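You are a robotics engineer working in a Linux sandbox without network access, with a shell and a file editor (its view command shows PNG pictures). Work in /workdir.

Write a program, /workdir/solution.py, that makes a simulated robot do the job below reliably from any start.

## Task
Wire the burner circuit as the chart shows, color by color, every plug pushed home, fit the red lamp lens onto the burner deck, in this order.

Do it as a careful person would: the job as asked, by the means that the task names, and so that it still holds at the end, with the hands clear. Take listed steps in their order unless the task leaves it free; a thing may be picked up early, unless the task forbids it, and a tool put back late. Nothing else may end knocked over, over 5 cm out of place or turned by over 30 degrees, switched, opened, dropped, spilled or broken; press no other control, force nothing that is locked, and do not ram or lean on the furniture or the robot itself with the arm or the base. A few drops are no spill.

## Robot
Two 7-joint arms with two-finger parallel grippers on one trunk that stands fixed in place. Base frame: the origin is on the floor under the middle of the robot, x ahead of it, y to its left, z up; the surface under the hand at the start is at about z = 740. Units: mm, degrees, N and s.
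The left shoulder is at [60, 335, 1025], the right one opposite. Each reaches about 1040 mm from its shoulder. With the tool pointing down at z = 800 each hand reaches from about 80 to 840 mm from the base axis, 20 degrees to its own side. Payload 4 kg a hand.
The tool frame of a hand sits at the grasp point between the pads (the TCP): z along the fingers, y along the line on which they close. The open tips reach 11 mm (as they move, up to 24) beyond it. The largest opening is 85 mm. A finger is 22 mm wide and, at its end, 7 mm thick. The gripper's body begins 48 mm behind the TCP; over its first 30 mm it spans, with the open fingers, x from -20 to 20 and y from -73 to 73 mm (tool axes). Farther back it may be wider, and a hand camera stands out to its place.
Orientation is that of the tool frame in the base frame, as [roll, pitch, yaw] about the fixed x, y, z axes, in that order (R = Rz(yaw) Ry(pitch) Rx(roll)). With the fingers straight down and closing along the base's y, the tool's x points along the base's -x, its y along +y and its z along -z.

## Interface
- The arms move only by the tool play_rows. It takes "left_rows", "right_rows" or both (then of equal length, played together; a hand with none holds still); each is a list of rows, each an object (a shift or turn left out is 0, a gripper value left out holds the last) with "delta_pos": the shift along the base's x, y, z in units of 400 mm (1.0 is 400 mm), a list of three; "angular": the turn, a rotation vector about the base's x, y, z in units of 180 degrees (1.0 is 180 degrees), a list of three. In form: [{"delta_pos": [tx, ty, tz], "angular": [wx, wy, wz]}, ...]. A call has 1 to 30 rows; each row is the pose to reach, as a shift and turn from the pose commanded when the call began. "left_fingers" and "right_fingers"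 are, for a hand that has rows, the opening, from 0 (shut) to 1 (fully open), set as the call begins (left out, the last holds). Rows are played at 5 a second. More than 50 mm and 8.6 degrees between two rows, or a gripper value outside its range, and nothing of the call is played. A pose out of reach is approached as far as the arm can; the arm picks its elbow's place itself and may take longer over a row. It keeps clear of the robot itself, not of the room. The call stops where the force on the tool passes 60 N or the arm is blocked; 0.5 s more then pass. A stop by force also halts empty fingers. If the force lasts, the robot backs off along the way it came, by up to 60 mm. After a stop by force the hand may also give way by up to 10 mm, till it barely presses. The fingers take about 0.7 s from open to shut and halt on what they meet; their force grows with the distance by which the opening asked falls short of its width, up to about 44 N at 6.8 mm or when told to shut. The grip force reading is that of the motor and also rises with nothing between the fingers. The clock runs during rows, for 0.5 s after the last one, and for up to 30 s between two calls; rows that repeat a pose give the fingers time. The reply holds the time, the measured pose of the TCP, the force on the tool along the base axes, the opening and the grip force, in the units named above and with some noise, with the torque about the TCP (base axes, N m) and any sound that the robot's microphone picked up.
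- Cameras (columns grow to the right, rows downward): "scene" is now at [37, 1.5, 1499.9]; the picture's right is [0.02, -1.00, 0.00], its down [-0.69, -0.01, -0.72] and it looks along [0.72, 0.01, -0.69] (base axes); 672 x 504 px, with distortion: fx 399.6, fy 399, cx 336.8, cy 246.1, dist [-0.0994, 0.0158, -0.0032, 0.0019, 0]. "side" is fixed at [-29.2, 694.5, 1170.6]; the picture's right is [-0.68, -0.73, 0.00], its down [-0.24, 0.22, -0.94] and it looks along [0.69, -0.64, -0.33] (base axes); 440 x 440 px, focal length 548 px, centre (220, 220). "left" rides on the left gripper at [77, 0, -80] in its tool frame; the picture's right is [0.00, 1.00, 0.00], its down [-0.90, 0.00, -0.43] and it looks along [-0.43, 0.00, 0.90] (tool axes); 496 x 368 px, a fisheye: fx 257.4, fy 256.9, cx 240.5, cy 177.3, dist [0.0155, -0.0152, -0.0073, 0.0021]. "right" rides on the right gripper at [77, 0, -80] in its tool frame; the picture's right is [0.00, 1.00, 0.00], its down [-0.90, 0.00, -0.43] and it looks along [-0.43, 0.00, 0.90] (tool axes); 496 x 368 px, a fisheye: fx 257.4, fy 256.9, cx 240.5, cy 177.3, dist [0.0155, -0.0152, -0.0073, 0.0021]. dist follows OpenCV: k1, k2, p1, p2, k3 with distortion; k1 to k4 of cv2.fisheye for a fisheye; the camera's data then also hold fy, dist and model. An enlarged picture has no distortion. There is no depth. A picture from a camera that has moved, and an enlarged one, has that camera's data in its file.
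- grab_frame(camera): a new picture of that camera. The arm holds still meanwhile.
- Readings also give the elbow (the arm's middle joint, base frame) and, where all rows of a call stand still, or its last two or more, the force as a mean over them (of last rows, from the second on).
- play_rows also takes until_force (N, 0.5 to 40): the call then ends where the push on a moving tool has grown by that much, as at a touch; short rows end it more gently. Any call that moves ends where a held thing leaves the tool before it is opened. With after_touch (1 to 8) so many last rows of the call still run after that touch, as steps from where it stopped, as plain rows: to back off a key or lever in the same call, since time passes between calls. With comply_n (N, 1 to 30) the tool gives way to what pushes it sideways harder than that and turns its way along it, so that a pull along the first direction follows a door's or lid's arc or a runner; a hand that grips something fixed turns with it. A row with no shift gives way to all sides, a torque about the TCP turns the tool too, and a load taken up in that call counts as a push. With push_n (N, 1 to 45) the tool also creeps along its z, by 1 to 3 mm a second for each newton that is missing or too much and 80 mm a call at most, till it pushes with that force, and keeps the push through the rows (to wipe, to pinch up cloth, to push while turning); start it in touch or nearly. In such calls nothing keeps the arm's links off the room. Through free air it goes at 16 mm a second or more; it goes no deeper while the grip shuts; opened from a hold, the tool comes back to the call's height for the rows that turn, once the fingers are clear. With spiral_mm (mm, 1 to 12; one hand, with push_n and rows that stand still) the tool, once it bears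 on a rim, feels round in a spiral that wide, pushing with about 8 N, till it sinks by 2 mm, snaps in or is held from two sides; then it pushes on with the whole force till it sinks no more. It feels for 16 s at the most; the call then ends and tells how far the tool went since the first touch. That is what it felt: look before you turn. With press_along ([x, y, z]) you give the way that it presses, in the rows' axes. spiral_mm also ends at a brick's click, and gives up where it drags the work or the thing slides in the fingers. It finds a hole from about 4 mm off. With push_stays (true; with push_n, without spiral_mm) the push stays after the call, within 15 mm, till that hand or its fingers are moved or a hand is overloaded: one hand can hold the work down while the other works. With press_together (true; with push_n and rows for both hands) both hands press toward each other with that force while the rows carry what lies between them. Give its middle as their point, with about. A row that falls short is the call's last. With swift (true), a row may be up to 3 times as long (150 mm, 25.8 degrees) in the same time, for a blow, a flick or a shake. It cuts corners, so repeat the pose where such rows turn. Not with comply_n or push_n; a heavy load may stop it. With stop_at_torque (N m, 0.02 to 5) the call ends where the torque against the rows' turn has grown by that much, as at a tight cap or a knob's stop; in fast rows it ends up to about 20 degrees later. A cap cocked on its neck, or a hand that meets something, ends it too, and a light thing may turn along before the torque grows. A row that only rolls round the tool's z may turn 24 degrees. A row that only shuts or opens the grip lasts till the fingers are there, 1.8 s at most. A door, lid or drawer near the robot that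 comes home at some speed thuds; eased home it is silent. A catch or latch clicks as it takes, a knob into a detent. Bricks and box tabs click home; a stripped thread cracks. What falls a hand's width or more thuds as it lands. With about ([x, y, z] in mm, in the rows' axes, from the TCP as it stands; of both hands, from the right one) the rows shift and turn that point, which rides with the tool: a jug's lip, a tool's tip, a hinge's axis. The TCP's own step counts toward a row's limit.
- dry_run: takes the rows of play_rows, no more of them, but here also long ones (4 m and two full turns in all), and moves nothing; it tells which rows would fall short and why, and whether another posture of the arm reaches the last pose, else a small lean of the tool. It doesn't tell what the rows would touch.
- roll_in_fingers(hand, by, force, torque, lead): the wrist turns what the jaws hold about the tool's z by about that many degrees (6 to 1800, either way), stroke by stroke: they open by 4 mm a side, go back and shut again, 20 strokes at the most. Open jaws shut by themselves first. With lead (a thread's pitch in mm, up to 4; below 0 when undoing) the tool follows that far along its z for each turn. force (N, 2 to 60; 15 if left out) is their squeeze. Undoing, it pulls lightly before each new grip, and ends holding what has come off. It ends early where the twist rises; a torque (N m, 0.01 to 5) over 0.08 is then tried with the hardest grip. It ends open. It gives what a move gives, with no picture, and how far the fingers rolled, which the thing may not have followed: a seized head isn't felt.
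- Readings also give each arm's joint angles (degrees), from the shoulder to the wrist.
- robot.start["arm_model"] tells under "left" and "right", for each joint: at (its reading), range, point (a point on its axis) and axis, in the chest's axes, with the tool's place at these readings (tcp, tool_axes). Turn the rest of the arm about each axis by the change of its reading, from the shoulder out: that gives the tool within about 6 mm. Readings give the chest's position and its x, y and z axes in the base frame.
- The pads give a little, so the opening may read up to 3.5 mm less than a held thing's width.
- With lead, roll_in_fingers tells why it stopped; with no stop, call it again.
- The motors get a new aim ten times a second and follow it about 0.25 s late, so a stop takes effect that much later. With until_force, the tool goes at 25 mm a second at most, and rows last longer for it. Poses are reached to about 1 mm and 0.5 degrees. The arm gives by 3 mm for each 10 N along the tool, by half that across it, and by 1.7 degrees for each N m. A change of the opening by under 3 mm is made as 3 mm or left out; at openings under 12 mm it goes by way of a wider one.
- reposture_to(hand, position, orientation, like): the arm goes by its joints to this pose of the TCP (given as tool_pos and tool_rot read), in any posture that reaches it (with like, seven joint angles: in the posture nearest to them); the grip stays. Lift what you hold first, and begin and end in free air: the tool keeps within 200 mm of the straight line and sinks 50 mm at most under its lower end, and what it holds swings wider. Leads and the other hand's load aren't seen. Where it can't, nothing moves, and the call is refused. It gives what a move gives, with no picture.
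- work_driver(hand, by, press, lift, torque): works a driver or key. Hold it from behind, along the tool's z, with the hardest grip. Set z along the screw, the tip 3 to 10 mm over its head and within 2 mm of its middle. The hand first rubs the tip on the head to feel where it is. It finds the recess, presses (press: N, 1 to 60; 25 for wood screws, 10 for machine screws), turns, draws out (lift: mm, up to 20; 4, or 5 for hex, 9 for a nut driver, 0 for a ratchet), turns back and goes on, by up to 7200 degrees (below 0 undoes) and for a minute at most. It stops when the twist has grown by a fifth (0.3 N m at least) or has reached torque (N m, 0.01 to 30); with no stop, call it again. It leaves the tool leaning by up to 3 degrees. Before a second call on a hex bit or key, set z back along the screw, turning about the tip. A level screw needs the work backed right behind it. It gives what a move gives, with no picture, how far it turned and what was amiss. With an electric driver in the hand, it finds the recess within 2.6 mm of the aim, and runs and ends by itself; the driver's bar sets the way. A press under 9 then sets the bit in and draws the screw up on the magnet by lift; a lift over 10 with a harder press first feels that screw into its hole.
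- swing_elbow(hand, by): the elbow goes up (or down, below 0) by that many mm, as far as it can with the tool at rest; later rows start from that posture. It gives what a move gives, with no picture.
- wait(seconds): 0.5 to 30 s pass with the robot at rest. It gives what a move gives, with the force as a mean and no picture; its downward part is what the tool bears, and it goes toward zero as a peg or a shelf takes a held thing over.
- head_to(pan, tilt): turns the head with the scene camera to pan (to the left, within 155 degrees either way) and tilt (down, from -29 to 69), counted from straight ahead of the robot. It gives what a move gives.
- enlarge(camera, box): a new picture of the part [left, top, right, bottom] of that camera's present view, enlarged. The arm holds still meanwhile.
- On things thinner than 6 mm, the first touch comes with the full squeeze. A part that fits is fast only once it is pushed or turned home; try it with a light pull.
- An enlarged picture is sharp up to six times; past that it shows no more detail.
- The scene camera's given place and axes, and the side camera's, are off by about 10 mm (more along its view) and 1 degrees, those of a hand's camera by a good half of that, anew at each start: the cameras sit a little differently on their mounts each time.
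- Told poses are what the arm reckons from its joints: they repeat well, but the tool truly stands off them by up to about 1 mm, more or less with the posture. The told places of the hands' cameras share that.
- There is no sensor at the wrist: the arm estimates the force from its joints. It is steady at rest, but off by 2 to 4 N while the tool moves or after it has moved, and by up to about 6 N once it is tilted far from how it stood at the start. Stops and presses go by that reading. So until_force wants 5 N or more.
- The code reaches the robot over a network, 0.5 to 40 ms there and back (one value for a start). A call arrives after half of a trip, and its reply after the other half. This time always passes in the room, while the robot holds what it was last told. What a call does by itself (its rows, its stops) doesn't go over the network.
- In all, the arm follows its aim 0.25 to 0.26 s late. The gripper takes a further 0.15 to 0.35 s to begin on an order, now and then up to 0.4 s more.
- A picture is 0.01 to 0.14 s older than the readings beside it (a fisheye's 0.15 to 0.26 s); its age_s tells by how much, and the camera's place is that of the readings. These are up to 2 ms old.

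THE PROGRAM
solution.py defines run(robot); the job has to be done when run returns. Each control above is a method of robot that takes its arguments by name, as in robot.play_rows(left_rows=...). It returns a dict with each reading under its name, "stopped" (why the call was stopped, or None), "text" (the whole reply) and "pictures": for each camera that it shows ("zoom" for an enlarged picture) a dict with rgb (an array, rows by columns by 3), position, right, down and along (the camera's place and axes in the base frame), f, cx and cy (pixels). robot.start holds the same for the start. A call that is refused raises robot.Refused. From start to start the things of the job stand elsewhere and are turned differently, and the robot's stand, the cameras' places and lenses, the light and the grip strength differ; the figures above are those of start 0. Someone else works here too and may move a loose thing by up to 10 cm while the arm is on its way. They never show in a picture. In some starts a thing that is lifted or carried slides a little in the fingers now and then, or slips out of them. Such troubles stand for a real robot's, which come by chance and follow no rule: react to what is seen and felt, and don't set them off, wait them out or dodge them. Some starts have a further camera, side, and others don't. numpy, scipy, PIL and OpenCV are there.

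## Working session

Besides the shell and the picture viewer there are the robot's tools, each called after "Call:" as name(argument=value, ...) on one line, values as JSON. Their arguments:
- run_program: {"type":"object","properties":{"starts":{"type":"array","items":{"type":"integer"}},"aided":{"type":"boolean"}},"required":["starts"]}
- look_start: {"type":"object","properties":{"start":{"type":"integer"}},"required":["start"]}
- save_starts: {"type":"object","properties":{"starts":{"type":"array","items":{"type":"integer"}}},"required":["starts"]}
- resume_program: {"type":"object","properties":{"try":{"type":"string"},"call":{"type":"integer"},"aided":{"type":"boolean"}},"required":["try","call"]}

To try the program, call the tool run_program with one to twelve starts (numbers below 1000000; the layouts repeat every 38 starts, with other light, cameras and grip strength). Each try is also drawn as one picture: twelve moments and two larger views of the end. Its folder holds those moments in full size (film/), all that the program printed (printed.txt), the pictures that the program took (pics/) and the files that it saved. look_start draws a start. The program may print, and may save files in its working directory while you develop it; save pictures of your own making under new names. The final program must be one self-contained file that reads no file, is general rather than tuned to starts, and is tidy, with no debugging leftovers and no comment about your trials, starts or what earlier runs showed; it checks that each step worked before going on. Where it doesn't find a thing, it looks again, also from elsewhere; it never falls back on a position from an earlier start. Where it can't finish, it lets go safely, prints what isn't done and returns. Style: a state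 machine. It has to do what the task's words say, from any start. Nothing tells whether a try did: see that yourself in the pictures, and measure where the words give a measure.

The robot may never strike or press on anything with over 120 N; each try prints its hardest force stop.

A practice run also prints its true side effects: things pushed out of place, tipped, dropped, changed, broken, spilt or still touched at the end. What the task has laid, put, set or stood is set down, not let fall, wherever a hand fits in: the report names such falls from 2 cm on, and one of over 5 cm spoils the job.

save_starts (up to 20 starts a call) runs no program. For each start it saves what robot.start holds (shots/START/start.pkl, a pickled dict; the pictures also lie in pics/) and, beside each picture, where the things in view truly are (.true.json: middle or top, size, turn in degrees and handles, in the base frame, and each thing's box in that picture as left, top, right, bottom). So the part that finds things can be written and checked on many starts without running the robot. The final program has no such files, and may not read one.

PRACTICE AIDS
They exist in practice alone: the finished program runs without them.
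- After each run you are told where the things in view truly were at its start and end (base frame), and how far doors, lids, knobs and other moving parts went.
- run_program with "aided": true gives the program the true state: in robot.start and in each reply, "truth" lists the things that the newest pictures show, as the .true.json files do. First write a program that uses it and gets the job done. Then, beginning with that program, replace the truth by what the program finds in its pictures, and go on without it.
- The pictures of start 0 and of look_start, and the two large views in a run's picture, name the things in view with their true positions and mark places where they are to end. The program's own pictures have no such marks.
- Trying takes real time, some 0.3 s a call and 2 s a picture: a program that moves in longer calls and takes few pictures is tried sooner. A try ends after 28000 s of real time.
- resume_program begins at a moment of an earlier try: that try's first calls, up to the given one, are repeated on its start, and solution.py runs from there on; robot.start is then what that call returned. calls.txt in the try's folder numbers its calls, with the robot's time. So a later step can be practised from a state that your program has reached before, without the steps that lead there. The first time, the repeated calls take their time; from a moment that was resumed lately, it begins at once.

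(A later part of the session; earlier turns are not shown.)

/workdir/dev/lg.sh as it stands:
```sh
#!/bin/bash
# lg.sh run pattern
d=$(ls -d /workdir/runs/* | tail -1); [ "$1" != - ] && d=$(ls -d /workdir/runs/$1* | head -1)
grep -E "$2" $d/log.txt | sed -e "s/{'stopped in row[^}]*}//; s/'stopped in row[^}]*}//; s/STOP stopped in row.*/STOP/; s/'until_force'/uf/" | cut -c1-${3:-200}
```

```bash
cd /workdir && dev/lg.sh 014 "STOP|TROUB|reach|snap|push_n" 210 | head -50; echo; dev/lg.sh 014 "fit_plug" 130 | awk '{print $4,$5,$(NF-7),$(NF-6),$(NF-5),$(NF-4),$(NF-3),$(NF-2),$NF}' | head -70 | paste - - | cut -c1-170
```

```text
  #100 125s play L[665.5 150.5 818.2] F[1. 0. 7.] w10.8 REL[ 0.2 -0.4  9.3] {'push_n': 7}  
  #101 127s play L[665.4 150.3 813.5] F[-2.  1. 18.] w10.8 REL[ 0.3 -0.6  4.6] {'push_n': 18}  
  #102 129s play L[666.5 150.  812.2] F[-4.  2. 26.] w10.8 REL[ 1.5 -1.1  3.4] {'push_n': 26}  
  #103 132s play L[666.4 150.1 806.9] F[-6.  4. 34.] w10.8 REL[ 1.6 -1.1 -1.8] {'push_n': 34} {'heard': 'snap'} 
  #114 148s play R[640.3  75.1 818.9] F[-4. -2.  6.] w10.4 REL[-0.   0.   5.1] {'push_n': 7}  
  #115 151s play R[640.5  74.8 812.8] F[-6. -6. 18.] w10.4 REL[ 0.3 -0.1 -0.9] {'push_n': 18} {'heard': 'snap'} 
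  #185 236s play L[619.7 150.5 818.9] F[-2. -2.  6.] w10.8 REL[0.2 0.1 9.6] {'push_n': 7}  
  #186 239s play L[620.4 149.8 814.2] F[-2. -0. 18.] w10.4 REL[ 1.3 -0.7  5. ] {'push_n': 18}  
  #187 241s play L[620.6 149.9 812.9] F[-5.  1. 26.] w10.4 REL[ 1.7 -0.7  3.7] {'push_n': 26}  
  #188 243s play L[620.3 150.1 808.3] F[-7.  3. 33.] w10.4 REL[ 1.5 -0.6 -0.8] {'push_n': 34} {'heard': 'snap'} 
!! TROUBLE insert_plug the red plug has moved in the fingers
  #208 269s play R[604.4  72.4 819. ] F[-4. -1.  6.] w10.4 REL[0.9 0.1 4.8] {'push_n': 7}  
  #209 271s play R[604.7  72.7 813.6] F[-2. -0. 11.] w10.4 REL[ 1.5  0.6 -0.5] {'push_n': 18} {'heard': 'snap'} 
  #282 358s play R[699.2  20.7 813.4] F[-4.  0.  6.] w10.4 REL[-0.1 -0.   4.8] {'push_n': 7}  
  #283 361s play R[699.2  20.6 807.9] F[-7. -4. 18.] w10.4 REL[ 0.1 -0.1 -0.6] {'push_n': 18} {'heard': 'snap'} 
  #294 377s play L[639.7  51.5 819.5] F[-0.  0.  6.] w10.8 REL[0.9 0.6 5.2] {'push_n': 7}  
  #295 379s play L[639.3  51.3 813.6] F[-3.  3. 17.] w10.8 REL[ 0.7  0.4 -0.7] {'push_n': 18} {'heard': 'snap'} 
  #365 469s play R[660.7 -39.5 814.8] F[-2. -1.  6.] w10.8 REL[-0.   0.2  6.1] {'push_n': 7}  
  #366 471s play R[661.2 -39.  812.3] F[-4. -2. 17.] w10.8 REL[0.8 0.8 3.7] {'push_n': 18}  
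  #367 473s play R[661.5 -38.7 811.4] F[-8. -5. 25.] w10.8 REL[1.3 1.3 2.9] {'push_n': 26}  
  #368 476s play R[661.6 -39.1 805.8] F[-10.  -5.  33.] w10.4 REL[ 1.5  1.  -2.7] {'push_n': 34} {'heard': 'snap'} 
  #370 480s play R[646.2 -47.2 809. ] F[-2. -0. -2.] w20.0  {'stops so far': '1, the hardest at 86 N',  STOP
  #379 492s play L[638.4  25.1 818.6] F[-2.  2.  6.] w10.4 REL[-0.1  0.6  5.4] {'push_n': 7} {'stops so far': '1, the hardest at 86 N'} 
  #380 494s play L[638.8  24.8 812.3] F[-6.  5. 18.] w10.4 REL[ 0.6  0.5 -0.8] {'push_n': 18} {'heard': 'snap', 'stops so far': '1, the hardest at 86 N'} 
!! TROUBLE insert_plug the blue plug has moved in the fingers
  #459 588s play R[627.2 -39.1 815.2] F[-3. -0.  6.] w10.8 REL[-0.1  0.3  6.2] {'push_n': 7} {'stops so far': '1, the hardest at 86 N'} 
  #460 590s play R[627.5 -39.1 813. ] F[-5. -2. 18.] w10.8 REL[0.5 0.4 4.1] {'push_n': 18} {'stops so far': '1, the hardest at 86 N'} 
  #461 592s play R[627.9 -39.1 807.7] F[-7. -3. 25.] w10.8 REL[ 1.1  0.6 -1.1] {'push_n': 26} {'heard': 'snap', 'stops so far': '1, the hardest at 86 N'} 
  #473 611s play L[605.1  25.9 818.4] F[-2.  3.  6.] w10.1 REL[0.2 0.4 4.2] {'push_n': 7} {'stops so far': '1, the hardest at 86 N'} 
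  #474 613s play L[605.   25.9 813.7] F[-5.  4. 17.] w10.1 REL[ 0.2  0.4 -0.5] {'push_n': 18} {'heard': 'snap', 'stops so far': '1, the hardest at 86 N'} 

[41] [777.4 az 253 s0.95 err[-0.6 0.5 0.4] 90	[50, 51] 123 s0.40 err[-2.3 36.5 -4. ] 5
[53, 54] 157 s0.86 err[ 0.9 2.4 -0.7] 6	[56, 57] az 189 s0.93 err[0.5 0. 0.1] 6
[59, 60] az 189 s0.93 err[0.5 0. 0.1] 6	[62, 63] az 186 s0.83 err[0.5 0. 0.5] 6
[65, 66] az 187 s0.91 err[0.4 0. 0.4] 6	[75, 76] 143 s0.91 err[ 0.3 -0.5 -0.3] 18
[78, 79] s0.62 err[ 0.5 -0.4 0. ] 18	[81, 82] 143 s0.71 err[ 0.2 -0.5 0.3] 18
[84, 85] 142 s0.93 err[-0. -0.5 -0. ] 18	[92, 93] az 202 s0.96 err[0. 0.5 0.9] 0
[94, 95] 31 s0.57 err[ 0.1 -0. 0.6] 0	[98] [673.3 az 70 s1.00 err[0.3 0. 0.6] 0
[112] [647.9 az 103 s1.00 err[-0.1 -0.2 0.1] 0	[132] [682.5 az 273 s1.00 err[-0.5 -0.1 0.2] 90
[141, 142] 96 s0.88 err[0.4 0.2 0. ] 7	[144, 145] az 93 s0.90 err[0.3 0.3 0.3] 7
[147, 148] az 93 s0.84 err[0.2 0.3 0.6] 7	[150, 151] az 95 s0.88 err[0.2 0.3 0.5] 7
[160, 161] az 114 s0.83 err[-0.1 -0.4 0.3] 10	[163, 164] az 114 s0.78 err[-0.1 -0.3 0.4] 10
[166, 167] az 113 s0.78 err[0.5 0.2 0.3] 10	[169, 170] az 114 s0.71 err[0.7 0.2 0.3] 10
[177, 178] az 153 s0.93 err[-0.2 0.5 0.1] 0	[179, 180] az 229 s0.94 err[-0. -0.4 0.9] 1
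[183] [627.4 az 355 s0.91 err[0.4 0. 0.2] 0	[200, 201] 291 s0.62 err[ 0.4 0.1 -0.2] 0
[206] [613.8 az 311 s0.79 err[-0.2 0.3 -0.1] 0	[226] [437.2 az 237 s0.91 err[0.2 0.4 0.3] 90
[235, 236] 212 s0.91 err[ 0.8 -2.1 1.1] 7	[238, 239] az 200 s0.91 err[-0.2 0.4 0.7] 7
[241, 242] az 199 s0.93 err[-0.3 0.4 0.7] 7	[244, 245] 196 s0.93 err[ 0.2 -0.4 0.1] 7
[247, 248] 196 s0.91 err[ 0.2 -0.4 0.1] 7	[257, 258] az 142 s0.95 err[0.3 0.1 0.5] 17
[260, 261] az 144 s0.93 err[0.7 0.3 0.4] 17	[263, 264] 143 s0.83 err[ 0.1 -0.2 -0.1] 17
[266, 267] 144 s0.80 err[-0. -0.2 0. ] 17	[274, 275] 320 s0.38 err[ 0.2 -0. -0.1] 0
[276, 277] az 178 s0.71 err[0.8 0.1 0.4] 0	[280] [706.8 az 116 s0.94 err[-0.2 0.4 0.4] 0
[292] [648. 279 s0.85 err[ 0. 0.9 -0.2] 3	[312] [ 101 s0.97 err[ 0.9 -0.3 0.3] 90
[321, 322] 172 s0.93 err[ 0.5 0.2 -0.3] 6	[324, 325] az 167 s0.67 err[0.3 0.3 0.2] 6
[327, 328] az 169 s0.76 err[0.2 0.3 0.3] 6	[330, 331] az 168 s0.69 err[0.3 0.3 0.3] 6
[340, 341] 217 s0.90 err[ 0.2 -0.3 0.5] 18	[343, 344] 217 s0.83 err[ 0.3 -0. 0.5] 18
[346, 347] 216 s0.84 err[ 0.4 -0.5 -0.2] 17	[349, 350] 216 s0.90 err[ 0.4 -0.4 0.1] 17
[357, 358] az 145 s0.64 err[-0.1 -0. -0.5] 0	[359, 360] az 194 s0.44 err[0.7 0.2 0.9] 0
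[363] [669.2 337 s0.97 err[ 0.2 0.2 -0.1] 1	[377] [648.2 az 245 s0.75 err[0.2 0.9 0.6] 0
[397] [ 97 s0.91 err[ 0.8 -0.1 0.4] 90	[406, 407] 164 s0.86 err[ 0.6 -0.1 -0.6] 6
[409, 410] 166 s0.91 err[ 0.6 -0. 0.7] 6	[412, 413] az 163 s0.86 err[0.7 0. 0.7] 6
[415, 416] 163 s0.95 err[ 0.7 -0. 0.5] 6	[425, 426] 220 s0.90 err[ 0. -0.1 0.7] 17
[428, 429] az 219 s0.84 err[0.2 0.3 0.5] 17	[431, 432] 220 s0.59 err[ 0.7 -0.5 0.8] 17
[434, 435] 218 s0.84 err[ 0.4 -0.5 0.7] 17	[442, 443] 98 s0.56 err[0.1 0.1 0. ] 0
[444, 445] 7 s0.89 err[ 0.6 -0.2 0.5] 0	[451, 452] 158 s0.57 err[ 0.4 -0.4 0.6] 1
[453, 454] 138 s0.53 err[ 0.5 -0.2 0.7] 1	[457] [634.7 az 115 s0.52 err[-0.3 0.1 1.4] 1
```

View /workdir/runs/014_start0/film.png

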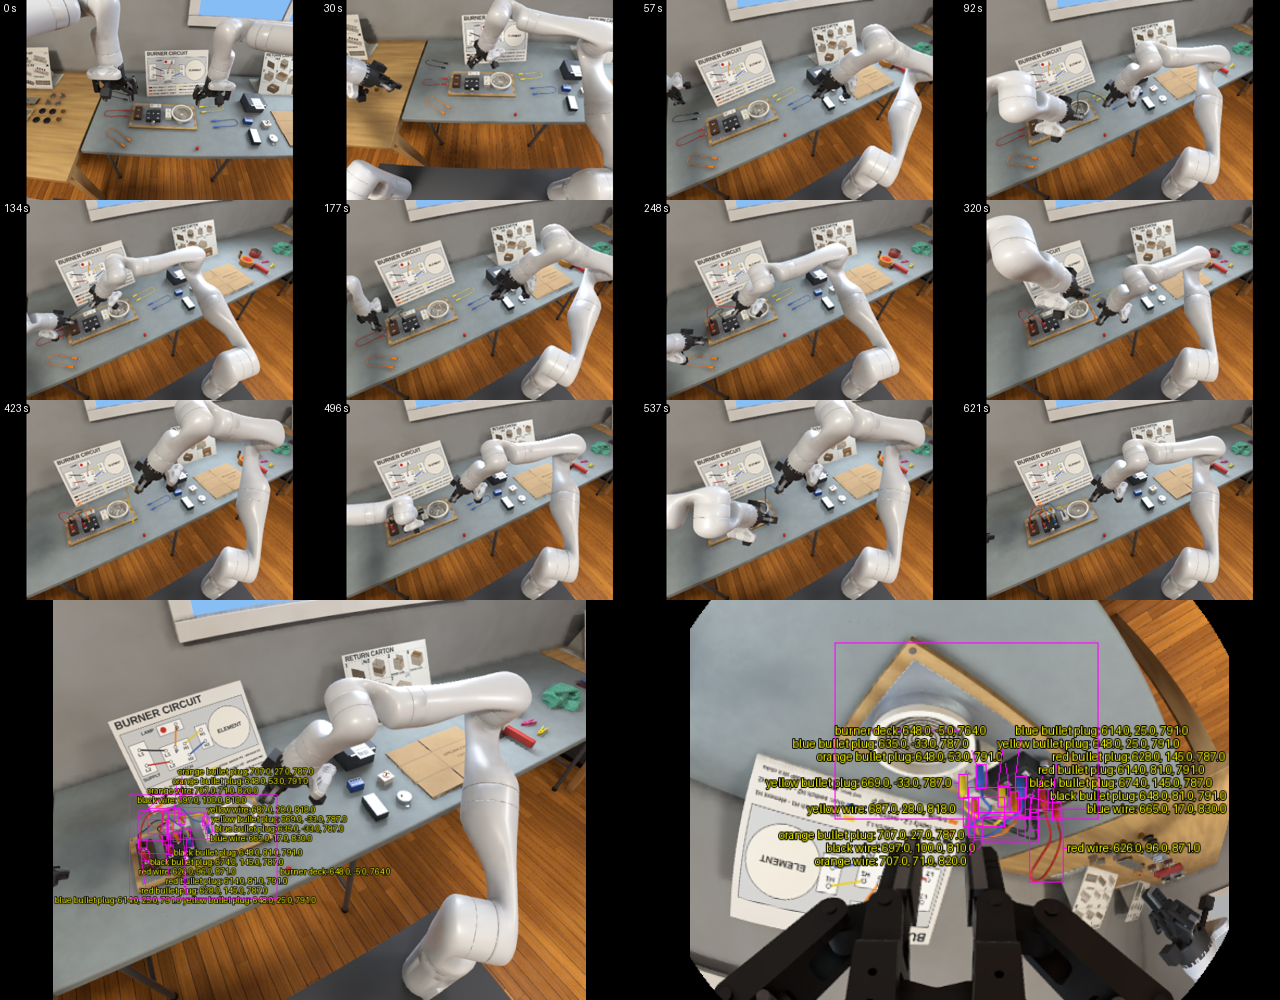

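```bash
cd /workdir && wc -l src/* dev/* && cat src/a_head.py && cat build.sh
```

```text
  133 src/a_head.py
  303 src/b_vision.py
  126 src/c_deck.py
  187 src/e_robot.py
  455 src/f_job.py
    1 dev/ba0.pkl
   49 dev/ba0.py
   45 dev/base.py
   25 dev/col.py
   69 dev/hooks.py
   35 dev/k2.py
   47 dev/kin.py
   11 dev/last.py
    4 dev/lg.sh
   31 dev/lib.py
   29 dev/meas.py
   10 dev/montage.py
   23 dev/p1.py
   44 dev/p2.py
    8 dev/sv.py
  149 dev/t2.py
    7 dev/v9.py
 1791 total
"""Wires the burner circuit colour by colour and presses the red lens onto the lamp.

Each wire is lifted by one plug so that the other hangs pin down. The free hand takes that one,
then the hands change parts, so that both plugs end up held the right way for their sockets.
Plugs, sockets, lens and lamp are located by fitting their shapes to enlarged pictures.

Units: mm, degrees, N. Places are in the base frame unless a name says otherwise.
"""
from dataclasses import dataclass
from functools import cached_property

import cv2
import numpy as np
from scipy.ndimage import map_coordinates
from scipy.optimize import least_squares
from scipy.spatial.transform import Rotation

# The chart: colour, socket for the left hand, socket for the right hand.
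CHART = (
    ("black", "supply L1", "switch L1"),
    ("red", "supply L2", "switch L2"),
    ("orange", "switch P", "lamp P"),
    ("yellow", "switch H1", "element H1"),
    ("blue", "switch H2", "element H2"),
)
HUES = {"red": (3, 11), "orange": (27, 9), "yellow": (52, 10), "blue": (220, 18), "wood": (38, 12)}

# The deck, from the middle of its foot: x toward its back, y toward the supply, z up.
SOCKETS = {
    "supply L1": (26, 150, 38.5), "supply L2": (-20, 150, 38.5),
    "switch L1": (0, 86, 42.5), "switch L2": (-34, 86, 42.5), "switch P": (0, 58, 42.5),
    "switch H1": (0, 30, 42.5), "switch H2": (-34, 30, 42.5), "lamp P": (59, 32, 38.5),
    "element H1": (21, -28, 38.5), "element H2": (-13, -28, 38.5),
}
DECK_HALF = (95, 195)
TABLE_Z = 740.0

# A plug, along its axis from the shoulder toward the pin.
PIN_LENGTH, PIN_RADIUS, TIP_RADIUS = 13.7, 1.72, 0.9
BODY_LENGTH, BODY_RADIUS = 24.2, 5.4
TAPER_LENGTH, TAIL_RADIUS = 8.0, 3.2

FINGER_TIP = 24.2
FINGER_HALF = 11.0
FULL_OPENING = 85.0


# ---------------------------------------------------------------- geometry

def vec(*values):
    return np.array(values, float)


UP = vec(0, 0, 1)


def unit(v):
    return v / np.linalg.norm(v, axis=-1, keepdims=True)


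def length(v):
    return float(np.linalg.norm(v))


def turn(axes, degrees):
    return Rotation.from_euler(axes, degrees, degrees=True).as_matrix()


def spin(rotation_vector):
    return Rotation.from_rotvec(rotation_vector, degrees=True).as_matrix()


def heading(azimuth):
    angle = np.radians(azimuth)
    return np.stack([np.cos(angle), np.sin(angle), np.zeros_like(angle)], -1)


def azimuth_of(v):
    return float(np.degrees(np.arctan2(v[1], v[0])) % 360)


def angle_between(a, b):
    return float(np.degrees(np.arccos(np.clip(unit(a) @ unit(b), -1, 1))))


def align(a, b):
    """The smallest rotation that takes direction a to direction b."""
    axis = np.cross(a, b)
    return np.eye(3) if length(axis) < 1e-9 else spin(unit(axis) * angle_between(a, b))


def attitude(azimuth, lean=0.0):
    """Tool axes with the fingers down, the camera toward azimuth and the wrist leaning that way."""
    return turn("z", azimuth - 180) @ turn("y", -lean) @ np.diag([-1.0, 1.0, -1.0])


def grid(*axes):
    return np.stack(np.meshgrid(*axes, indexing="ij"), -1).reshape(-1, len(axes)).astype(float)


def ramp(value, low, high):
    return np.clip((value - low) / (high - low), 0, 1)


@dataclass
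class Frame:
    """A place and three axes (columns)."""
    origin: np.ndarray
    axes: np.ndarray

    def outer(self, local):
        return np.asarray(local, float) @ self.axes.T + self.origin

    def inner(self, point):
        return (np.asarray(point, float) - self.origin) @ self.axes


@dataclass
class Plug:
    """The middle of a plug's shoulder, the direction of its pin, and how well it was seen."""
    shoulder: np.ndarray
    axis: np.ndarray
    score: float = 0.0

    def at(self, along):
        return self.shoulder + self.axis * along

    def into(self, frame):
        return Plug(frame.inner(self.shoulder), self.axis @ frame.axes, self.score)

    def out_of(self, frame):
        return Plug(frame.outer(self.shoulder), frame.axes @ self.axis, self.score)

#!/bin/bash
# build.sh [final|extra.py]
cd /workdir
if [ "$1" = final ]; then cat src/*.py > solution.py; else cat src/*.py dev/hooks.py $1 > solution.py; fi
python -c "import ast;ast.parse(open('solution.py').read())" && python -m pyflakes solution.py 2>/dev/null | head
```

```bash
cd /workdir && cat src/b_vision.py src/c_deck.py
```

```text
# ---------------------------------------------------------------- pictures

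class View:
    """An enlarged picture with its camera; mount is the camera's offset from its told pose."""

    def __init__(self, name, picture, mount, hands=()):
        self.name = name
        self.rgb = cv2.GaussianBlur(picture["rgb"].astype(np.float32), (0, 0), 0.8)
        self.told = Frame(vec(*picture["position"]),
                          np.array([picture["right"], picture["down"], picture["along"]], float).T)
        self.focal = picture["f"]
        self.centre = vec(picture["cx"], picture["cy"])
        self.mount = mount
        self.hands = hands
        self.maps = {}

    def camera(self, mount=None):
        mount = self.mount if mount is None else mount
        return Frame(self.told.outer(mount[:3]), self.told.axes @ spin(mount[3:]))

    def project(self, points, mount=None):
        local = self.camera(mount).inner(points)
        return local[..., :2] / np.maximum(local[..., 2:], 1.0) * self.focal + self.centre

    def rays(self, pixels):
        flat = (pixels - self.centre) / self.focal
        return unit(np.concatenate([flat, np.ones_like(flat[..., :1])], -1)) @ self.camera().axes.T

    def on_level(self, pixels, height):
        origin, rays = self.camera().origin, self.rays(pixels)
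        return origin + rays * (height - origin[2]) / np.minimum(rays[..., 2:], -1e-3)

    def scale(self, point):
        """Pixels for each mm at that place."""
        return self.focal / max(self.camera().inner(point)[2], 1.0)

    def shows(self, points, margin=3):
        pixels = self.project(points)
        return np.all((pixels > margin) & (pixels < vec(*self.rgb.shape[1::-1]) - margin), -1)

    @cached_property
    def fingers(self):
        """A mask of the pixels that the fingers cover."""
        mask = np.zeros(self.rgb.shape[:2], np.float32)
        for tool, opening in self.hands:
            for half, thick, end in ((FINGER_HALF + 0.7, 8, FINGER_TIP + 0.7), (8, 14, 8), (16, 26, -22)):
                for side in (-1, 1):
                    faces = side * (opening / 2 + vec(-0.7, thick))
                    corners = tool.outer(grid((-half, half), faces, (end - 45, end)))
                    if self.camera().inner(corners)[:, 2].min() > 10:
                        cv2.fillConvexPoly(mask, cv2.convexHull(self.project(corners).round().astype(np.int32)), 1)
        return mask

    def hidden(self, points):
        """Which points lie behind a finger or outside the picture."""
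        return self.sample(self.fingers, points, outside=1.0) > 0.5

    @staticmethod
    def read(image, pixels, outside=0.0):
        return map_coordinates(image, [pixels[..., 1], pixels[..., 0]], order=1, cval=outside)

    def sample(self, image, points, outside=0.0):
        return self.read(image, self.project(points), outside)

    def paint(self, colour):
        """How much each pixel has the colour, from 0 to 1."""
        if colour not in self.maps:
            hue, saturation, value = cv2.split(cv2.cvtColor(self.rgb, cv2.COLOR_RGB2HSV))
            if colour == "black":
                usual = np.percentile(value, 70)
                share = ramp(value / usual, 0.62, 0.36) * ramp(saturation * value, 34, 18)
            else:
                middle, width = HUES[colour]
                off = (hue - middle + 180) % 360 - 180
                share = np.exp(-0.5 * (off / width) ** 4) * ramp(saturation, 0.22, 0.45) * ramp(value, 15, 35)
            self.maps[colour] = share.astype(np.float32)
        return self.maps[colour]

    def slopes(self, blur):
        """The products xx, xy and yy of the colours' slopes, scaled so that a clear edge gives about 1."""
        smooth = cv2.GaussianBlur(self.rgb, (0, 0), blur)
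        dy, dx = (slope * blur for slope in np.gradient(smooth, axis=(0, 1)))
        xx, xy, yy = ((a * b).sum(2) for a, b in ((dx, dx), (dx, dy), (dy, dy)))
        return [part / (xx + yy + 40) for part in (xx, xy, yy)]


# ---------------------------------------------------------------- plugs in pictures

# Groups of (along, across) probes round a plug, each with the weight of its colour.
PLUG_PROBES = (
    (0.55, grid((-2, -7, -12, -17, -22), (-3.6, 0, 3.6))),
    (0.15, grid((-26, -29), (-1.5, 1.5))),
    (0.30, grid((-35, -38, -41), (0,))),
    (-0.25, grid((-3, -9, -15, -21), (8.5,))),
    (-0.25, grid((-3, -9, -15, -21), (-8.5,))),
    (-0.30, grid((-33, -38), (-5.5, 5.5))),
    (-0.45, grid((3, 8), (-3.6, 0, 3.6))),
)
PROBE_PLACES = np.concatenate([places for _, places in PLUG_PROBES])
PROBE_WEIGHTS = np.concatenate([np.full(len(places), weight / len(places)) for weight, places in PLUG_PROBES])


def plug_scores(view, colour, shoulders, axes):
    """How well plugs in these poses explain the picture; 1 is a perfect match."""
    scores = np.empty(len(shoulders))
    for first in range(0, len(shoulders), 20000):
        part = slice(first, first + 20000)
        shoulder, axis = shoulders[part, None], axes[part, None]
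        across = np.cross(axis, unit(shoulder - view.camera().origin))
        sine = np.linalg.norm(across, axis=-1, keepdims=True).clip(0.3, 1)
        past_rim = (PROBE_PLACES[:, :1] > 0) * BODY_RADIUS * np.sqrt(1 - sine ** 2) / sine
        points = shoulder + axis * (PROBE_PLACES[:, :1] + past_rim) + unit(across) * PROBE_PLACES[:, 1:]
        scores[part] = view.sample(view.paint(colour), points) @ PROBE_WEIGHTS
    return scores


def coloured_pixels(view, colour, scale, spacing):
    """Pixels, about spacing mm apart, that could be in the middle of a plug."""
    smooth = cv2.GaussianBlur(view.paint(colour), (0, 0), 2.0 * scale)
    surround = cv2.GaussianBlur(view.paint(colour), (0, 0), 10.0 * scale)
    step = max(1, int(spacing * scale))
    rows, columns = np.nonzero(((smooth > 0.5) & (smooth > surround + 0.1))[::step, ::step])
    return np.stack([columns, rows], 1) * float(step)


def best_plugs(views, colour, middles, directions, level=False, count=6):
    """The best distinct plugs with the middle of the body at one of middles."""
    def rate(middle, axis):
        return np.mean([plug_scores(view, colour, middle + 12 * axis, axis) for view in views], 0)

    middle, axis = np.repeat(middles, len(directions), 0), np.tile(directions, (len(middles), 1))
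    scores = rate(middle, axis)
    free = vec(1, 1, 0 if level else 1)
    noise = np.random.default_rng(0)
    found = []
    while len(found) < count and len(scores) and scores.max() > 0.25:
        best = scores.argmax()
        place, way = middle[best], axis[best]
        for spread in (2.0, 1.2, 0.7):
            places = place + noise.normal(0, spread, (400, 3)) * free
            ways = unit(way + noise.normal(0, spread / 18, (400, 3)) * free)
            top = np.argsort(rate(places, ways))[-20:]
            place, way = places[top].mean(0), unit(ways[top].mean(0))
        scores[np.linalg.norm(middle - middle[best], axis=1) < 10] = 0
        if all(length(other.at(-12) - place) > 9 for other in found):
            found.append(Plug(place + 12 * way, way, float(rate(place[None], way[None])[0])))
    return sorted(found, key=lambda plug: -plug.score)


def lying_plugs(view, colour, near, reach):
    """Plugs that lie level at the height of a place and within reach of it."""
    middles = view.on_level(coloured_pixels(view, colour, view.scale(near), 2.5), near[2])
    middles = middles[np.all(abs(middles - near)[:, :2] < reach, 1)]
    return best_plugs([view], colour, middles, heading(np.arange(0.0, 360, 12)), level=True)


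def hanging_plug(views, colour, near, reach):
    """The plug that hangs within reach of a place, from two or more views, or None."""
    first = views[0]
    eye = first.camera().origin
    rays = first.rays(coloured_pixels(first, colour, first.scale(near), 2.5))
    depths = length(near - eye) + np.arange(-reach, reach, 2.5)
    middles = (eye + rays[:, None] * depths[:, None]).reshape(-1, 3)
    middles = middles[np.linalg.norm(middles - near, axis=1) < reach]
    for view in views[1:]:
        middles = middles[view.sample(view.paint(colour), middles) > 0.4]
    middles = middles[::1 + len(middles) // 8000]
    slopes = np.linspace(-0.6, 0.6, 5)
    found = best_plugs(views, colour, middles, unit(grid(slopes, slopes, (-1,))), count=3)
    return found[0] if found else None


def plug_outline(plug, eye):
    """Points on a plug's outline as seen from eye, their outward directions, and which are of the pin."""
    across = unit(np.cross(plug.axis, plug.shoulder - eye))
    toward = unit(np.cross(plug.axis, across))
    sight = unit(plug.shoulder - eye)
    ahead = toward if (toward @ sight) * (plug.axis @ sight) < 0 else -toward
    points, outward, pin = [], [], []

    def add(point, direction, of_pin=False):
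        points.append(point)
        outward.append(direction)
        pin.append(of_pin)

    for side in (across, -across):
        for along in np.arange(-1.0, -BODY_LENGTH, -2):
            add(plug.at(along) + side * BODY_RADIUS, side)
        slope = (BODY_RADIUS - TAIL_RADIUS) / TAPER_LENGTH
        for back in (2.5, 4, 5.5, 7):
            add(plug.at(-BODY_LENGTH - back) + side * (BODY_RADIUS - slope * back), side - slope * plug.axis)
        for share in (0.42, 0.55, 0.68, 0.8):
            rim = side * share + ahead * np.sqrt(1 - share ** 2)
            add(plug.shoulder + rim * BODY_RADIUS, plug.axis + 0.3 * share * side)
        for share in (0.72, 0.8):
            rim = side * share - ahead * np.sqrt(1 - share ** 2)
            add(plug.at(-BODY_LENGTH - TAPER_LENGTH) + rim * TAIL_RADIUS, -plug.axis + 0.3 * share * side)
        for along in (4.5, 5.8, 7.1, 8.4, 9.7):
            add(plug.at(along) + side * PIN_RADIUS, side, True)
        for share in (0.1, 0.3):
            rim = side * share + ahead * np.sqrt(1 - share ** 2)
            add(plug.at(PIN_LENGTH) + rim * TIP_RADIUS, plug.axis, True)
    return np.array(points), np.array(outward), np.array(pin)


def find_edges(view, colour, points, outward, plain, reach):
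    """The edges next to these outline points: their pixels, their normals and how clear each is.

    Unless a point is plain, the colour is expected on its inner side.
    """
    pixels = view.project(points)
    normals = unit(view.project(points + outward * 0.2) - pixels)
    scale = view.scale(points.mean(0))
    spread = max(reach * scale, 1.2)
    offsets = np.arange(-np.ceil(2.5 * spread) - 2, np.ceil(2.5 * spread) + 2.1, 0.5)
    line = pixels[:, None] + normals[:, None] * offsets[:, None]
    beside = normals[:, None, ::-1] * [-1, 1] * 0.35 * scale
    band = np.stack([line - beside, line, line + beside])
    profile = np.stack([view.read(view.rgb[..., channel], band).mean(0) for channel in range(3)], -1)
    strength = np.linalg.norm(profile[:, 3:] - profile[:, :-3], axis=-1)
    offsets = offsets[3:] - 0.75
    line = pixels[:, None] + normals[:, None] * offsets[:, None]
    gap = normals[:, None] * max(0.6 * scale, 2.0)
    drop = view.read(view.paint(colour), line - gap) - view.read(view.paint(colour), line + gap)
    liking = np.where(plain[:, None], 0.6, 0.1 + 0.9 * np.clip(drop, 0, 1))
    peaks = (strength >= np.roll(strength, 1, 1)) & (strength >= np.roll(strength, -1, 1))
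    merit = peaks * np.sqrt(strength) * liking * np.exp(-0.5 * (offsets / spread) ** 2)
    rows, best = np.arange(len(points)), merit[:, 1:-1].argmax(1) + 1
    before, top, after = (strength[rows, best + step] for step in (-1, 0, 1))
    offset = offsets[best] + 0.25 * np.clip((after - before) / (2 * top - before - after + 1e-6), -2, 2)
    clear = ramp(top, 3, 14) * np.sqrt(liking[rows, best]) * ~view.hidden(points)
    return pixels + normals * offset[:, None], normals, clear


def fit_plug(views, colour, guess, constraints, reaches=(1.4, 0.9, 0.5, 0.3, 0.3)):
    """Fits a plug's outline to the edges in the views.

    constraints(plug) gives further residuals, in standard deviations. The score of the result is
    the share of the visible outline that lies on an edge, in the view where that is least.
    """
    sideways = np.linalg.svd(guess.axis[None])[2][1:]

    def posed(x):
        return Plug(guess.shoulder + x[:3], unit(guess.axis + x[3:5] @ sideways / 20))

    def misses(plug, view, edges):
        points = plug_outline(plug, view.camera().origin)[0]
        return np.sum((view.project(points) - edges[0]) * edges[1], 1)

    x = np.zeros(5 + len(views))
    for reach in reaches:
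        seen = [(view, find_edges(view, colour, *plug_outline(posed(x), view.camera().origin), reach))
                for view in views]

        def residuals(x):
            parts = [constraints(posed(x)), x[5:] / 0.5]
            for (view, edges), swell in zip(seen, x[5:]):
                miss = misses(posed(x), view, edges) + swell
                soft = max(0.5 * reach * view.scale(guess.shoulder), 0.8)
                parts.append(edges[2] * miss / np.sqrt(1 + (miss / soft) ** 2) / 1.2)
            return np.concatenate(parts)

        x = least_squares(residuals, x, max_nfev=8).x
    plug = posed(x)
    shares = []
    for view, edges in seen:
        points = plug_outline(plug, view.camera().origin)[0]
        close = abs(misses(plug, view, edges)) < max(0.3 * view.scale(plug.shoulder), 1.2)
        shares.append(np.sum(close & (edges[2] > 0.3)) / max(np.sum(~view.hidden(points)), 8))
    plug.score = float(min(shares))
    return plug


def search_held(views, colour, held, tool):
    """The pose near held, flat between the pads, that fits the edges best; both in the tool's frame."""
    plug = held.out_of(tool)
    outlines = []
    for view in views:
        points, outward, pin = plug_outline(plug, view.camera().origin)
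        normals = unit(view.project(points + outward * 0.2) - view.project(points))
        blur = 0.4 * view.scale(plug.shoulder)
        outlines.append((view, tool.inner(points) - held.shoulder, normals, pin, view.slopes(blur), 2.5 * blur))

    def rate(changes):
        swings = turn("y", changes[:, 2:])
        shoulders = held.shoulder + np.insert(changes[:, :2], 1, 0, axis=1)
        total = 0
        for view, local, normals, pin, slopes, gap in outlines:
            pixels = view.project(tool.outer(local @ swings.transpose(0, 2, 1) + shoulders[:, None]))
            xx, xy, yy = (view.read(part, pixels) for part in slopes)
            edge = xx * normals[:, 0] ** 2 + 2 * xy * normals[:, 0] * normals[:, 1] + yy * normals[:, 1] ** 2
            inside, outside = (view.read(view.paint(colour), pixels + way * gap * normals) for way in (-1, 1))
            merit = np.where(pin, edge * (1 - 0.5 * inside), edge * (0.4 + 0.6 * np.clip(inside - outside, 0, 1)))
            total = total + ((merit - 0.3) * (view.read(view.fingers, pixels, 1.0) < 0.5)).sum(1)
        return total - np.linalg.norm(changes / vec(6, 6, 10), axis=1)

    coarse = grid(np.arange(-12, 12.1, 1), np.arange(-12, 12.1, 1), np.arange(-24, 24.1, 3))
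    steps = vec(-0.7, -0.35, 0, 0.35, 0.7)
    fine = (coarse[np.argsort(rate(coarse))[-20:], None] + grid(steps, steps, steps * 3)).reshape(-1, 3)
    dx, dz, swing = fine[rate(fine).argmax()]
    return Plug(held.shoulder + vec(dx, 0, dz), turn("y", swing) @ held.axis)


# ---------------------------------------------------------------- the deck in pictures

def deck_rim(inset, height):
    x, y = DECK_HALF[0] - inset, DECK_HALF[1] - inset
    return np.concatenate([grid((-x, x), np.linspace(-y, y, 14), (height,)),
                           grid(np.linspace(-x, x, 7), (-y, y), (height,))])


# Colour, weight and probes in the deck's frame: its wooden border, the black switch, the white blocks.
DECK_PROBES = (
    ("wood", 1.0, deck_rim(6, 12)),
    ("wood", -0.6, deck_rim(-16, 0)),
    ("wood", -0.4, deck_rim(30, 14)),
    ("black", 0.6, grid((-48, -17, 8), (22, 44, 72, 94), (42,))),
    ("black", -0.6, np.concatenate([grid((-25, 4, 28), (-40, -18), (38,)), grid((55,), (20, 50, 80), (38,))])),
)


def find_deck(view):
    """The deck's frame as far as one picture from afar tells it, or None."""
    def rate(poses):
        cos, sin = np.cos(np.radians(poses[:, 2:])), np.sin(np.radians(poses[:, 2:]))
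        total = 0
        for colour, weight, probes in DECK_PROBES:
            x, y, z = probes.T
            points = np.stack([poses[:, :1] + cos * x - sin * y, poses[:, 1:2] + sin * x + cos * y,
                               TABLE_Z + z + 0 * cos], -1)
            total = total + weight * view.sample(maps[colour], points).mean(1)
        return total

    blur = 3.0 * view.scale(vec(600, 0, TABLE_Z))
    maps = {colour: cv2.GaussianBlur(view.paint(colour), (0, 0), blur) for colour in ("wood", "black")}
    poses = grid(np.arange(380, 780, 9), np.arange(-270, 270, 9), np.arange(-12, 13, 4))
    best = poses[rate(poses).argmax()]
    poses = best + grid(np.arange(-8, 9, 2), np.arange(-8, 9, 2), np.arange(-3, 3.1, 0.75))
    scores = rate(poses)
    x, y, yaw = poses[scores.argmax()]
    return Frame(vec(x, y, TABLE_Z), turn("z", yaw)) if scores.max() > 0.5 else None


def find_sockets(view, deck, reach, slack):
    """The pixel of each socket that shows clearly.

    All may be off their places in the deck's frame by up to reach together and by slack each.
    """
    density, rim = 4, 12
    radius = np.hypot(*np.meshgrid(*[np.arange(-rim, rim + 1) / density] * 2))
    ring = cv2.GaussianBlur((radius > 2.15).astype(np.float32), (0, 0), 1.3)
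    mask = (radius < 2.95).astype(np.float32)
    cells, play = int((reach + slack) * density), int(slack * density)
    steps = np.arange(-cells - rim, cells + rim + 1) / density
    patch = grid(steps, steps, (0,)).reshape(len(steps), len(steps), 3)
    grey = view.rgb.mean(2)
    matches = {}
    for name, local in SOCKETS.items():
        place = deck.outer(local)
        if view.shows(place, 8) and not view.hidden(place[None])[0]:
            flat = view.sample(grey, place + patch).astype(np.float32)
            match = cv2.matchTemplate(flat, ring, cv2.TM_CCOEFF_NORMED, mask=mask)
            matches[name] = np.nan_to_num(match, posinf=0, neginf=0).clip(0, 1)
    if not matches:
        return {}
    window = np.ones((2 * play + 1,) * 2, np.uint8)
    votes = sum(cv2.dilate(match, window) ** 4 for match in matches.values())
    common = np.unravel_index(cv2.GaussianBlur(votes, (0, 0), play / 2).argmax(), votes.shape)
    low = np.maximum(np.array(common) - play, 1)
    found = {}
    for name, match in matches.items():
        part = match[:-1, :-1][low[0]:common[0] + play + 1, low[1]:common[1] + play + 1]
        if part.size == 0 or part.max() < 0.78:
            continue
        row, column = low + np.unravel_index(part.argmax(), part.shape)
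        fine = [np.clip(0.5 * (c - a) / (2 * b - a - c + 1e-6), -1, 1)
                for a, b, c in (match[row - 1:row + 2, column], match[row, column - 1:column + 2])]
        shift = vec(row + fine[0] - cells, column + fine[1] - cells, 0) / density
        found[name] = view.project(deck.outer(SOCKETS[name]) + shift)
    return found


def adjust(sightings, deck, mounts):
    """Fits the deck's frame and the cameras' mounts to the sockets seen.

    The mounts are changed in place. Gives the frame and the usual miss in pixels.
    """
    names = list(mounts)
    doubt = np.concatenate([vec(10, 10, 15, 1, 1, 1) * (1.0 if name == "scene" else 0.6) for name in names])

    def unpack(x):
        cameras = dict(zip(names, x[4:4 + len(doubt)].reshape(-1, 6)))
        return Frame(x[:3], turn("z", x[3])), cameras, x[4 + len(doubt):].reshape(-1, 3)

    def misses(x):
        frame, cameras, sags = unpack(x)
        return np.concatenate([
            view.project(frame.outer([SOCKETS[name] for name in seen]) + sag, cameras[view.name]) - list(seen.values())
            for (view, seen), sag in zip(sightings, sags)]).ravel()

    def residuals(x):
        miss = misses(x)
        return np.concatenate([np.sign(miss) * np.sqrt(np.log1p(miss ** 2)) / 0.3, [(x[2] - TABLE_Z) / 5],
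                               x[4:4 + len(doubt)] / doubt, x[4 + len(doubt):] / 0.5])

    x = np.concatenate([deck.origin, [azimuth_of(deck.axes[:, 0])], *mounts.values(), np.zeros(3 * len(sightings))])
    x = least_squares(lambda x: np.concatenate([misses(x) / 3, residuals(x)[-len(x) + 3:]]), x, max_nfev=8).x
    x = least_squares(residuals, x, max_nfev=15).x
    frame, cameras, _ = unpack(x)
    for name in names:
        mounts[name][:] = cameras[name]
    return frame, float(np.median(abs(misses(x))))


def socket_shift(view, deck, near):
    """By how much, across the line of sight to near, the sockets show off their places; None if unseen."""
    seen = find_sockets(view, deck, 2.0, 0.8)
    if not seen:
        return None
    places = deck.outer([SOCKETS[name] for name in seen])
    pixels = np.array(list(seen.values()))
    weights = 1 / (1 + np.linalg.norm(places - near, axis=1, keepdims=True) / 40)

    def residuals(shift):
        return np.concatenate([((view.project(places + shift) - pixels) * weights).ravel(), shift / 1.5])

    return least_squares(residuals, np.zeros(3), loss="soft_l1", max_nfev=10).x
```

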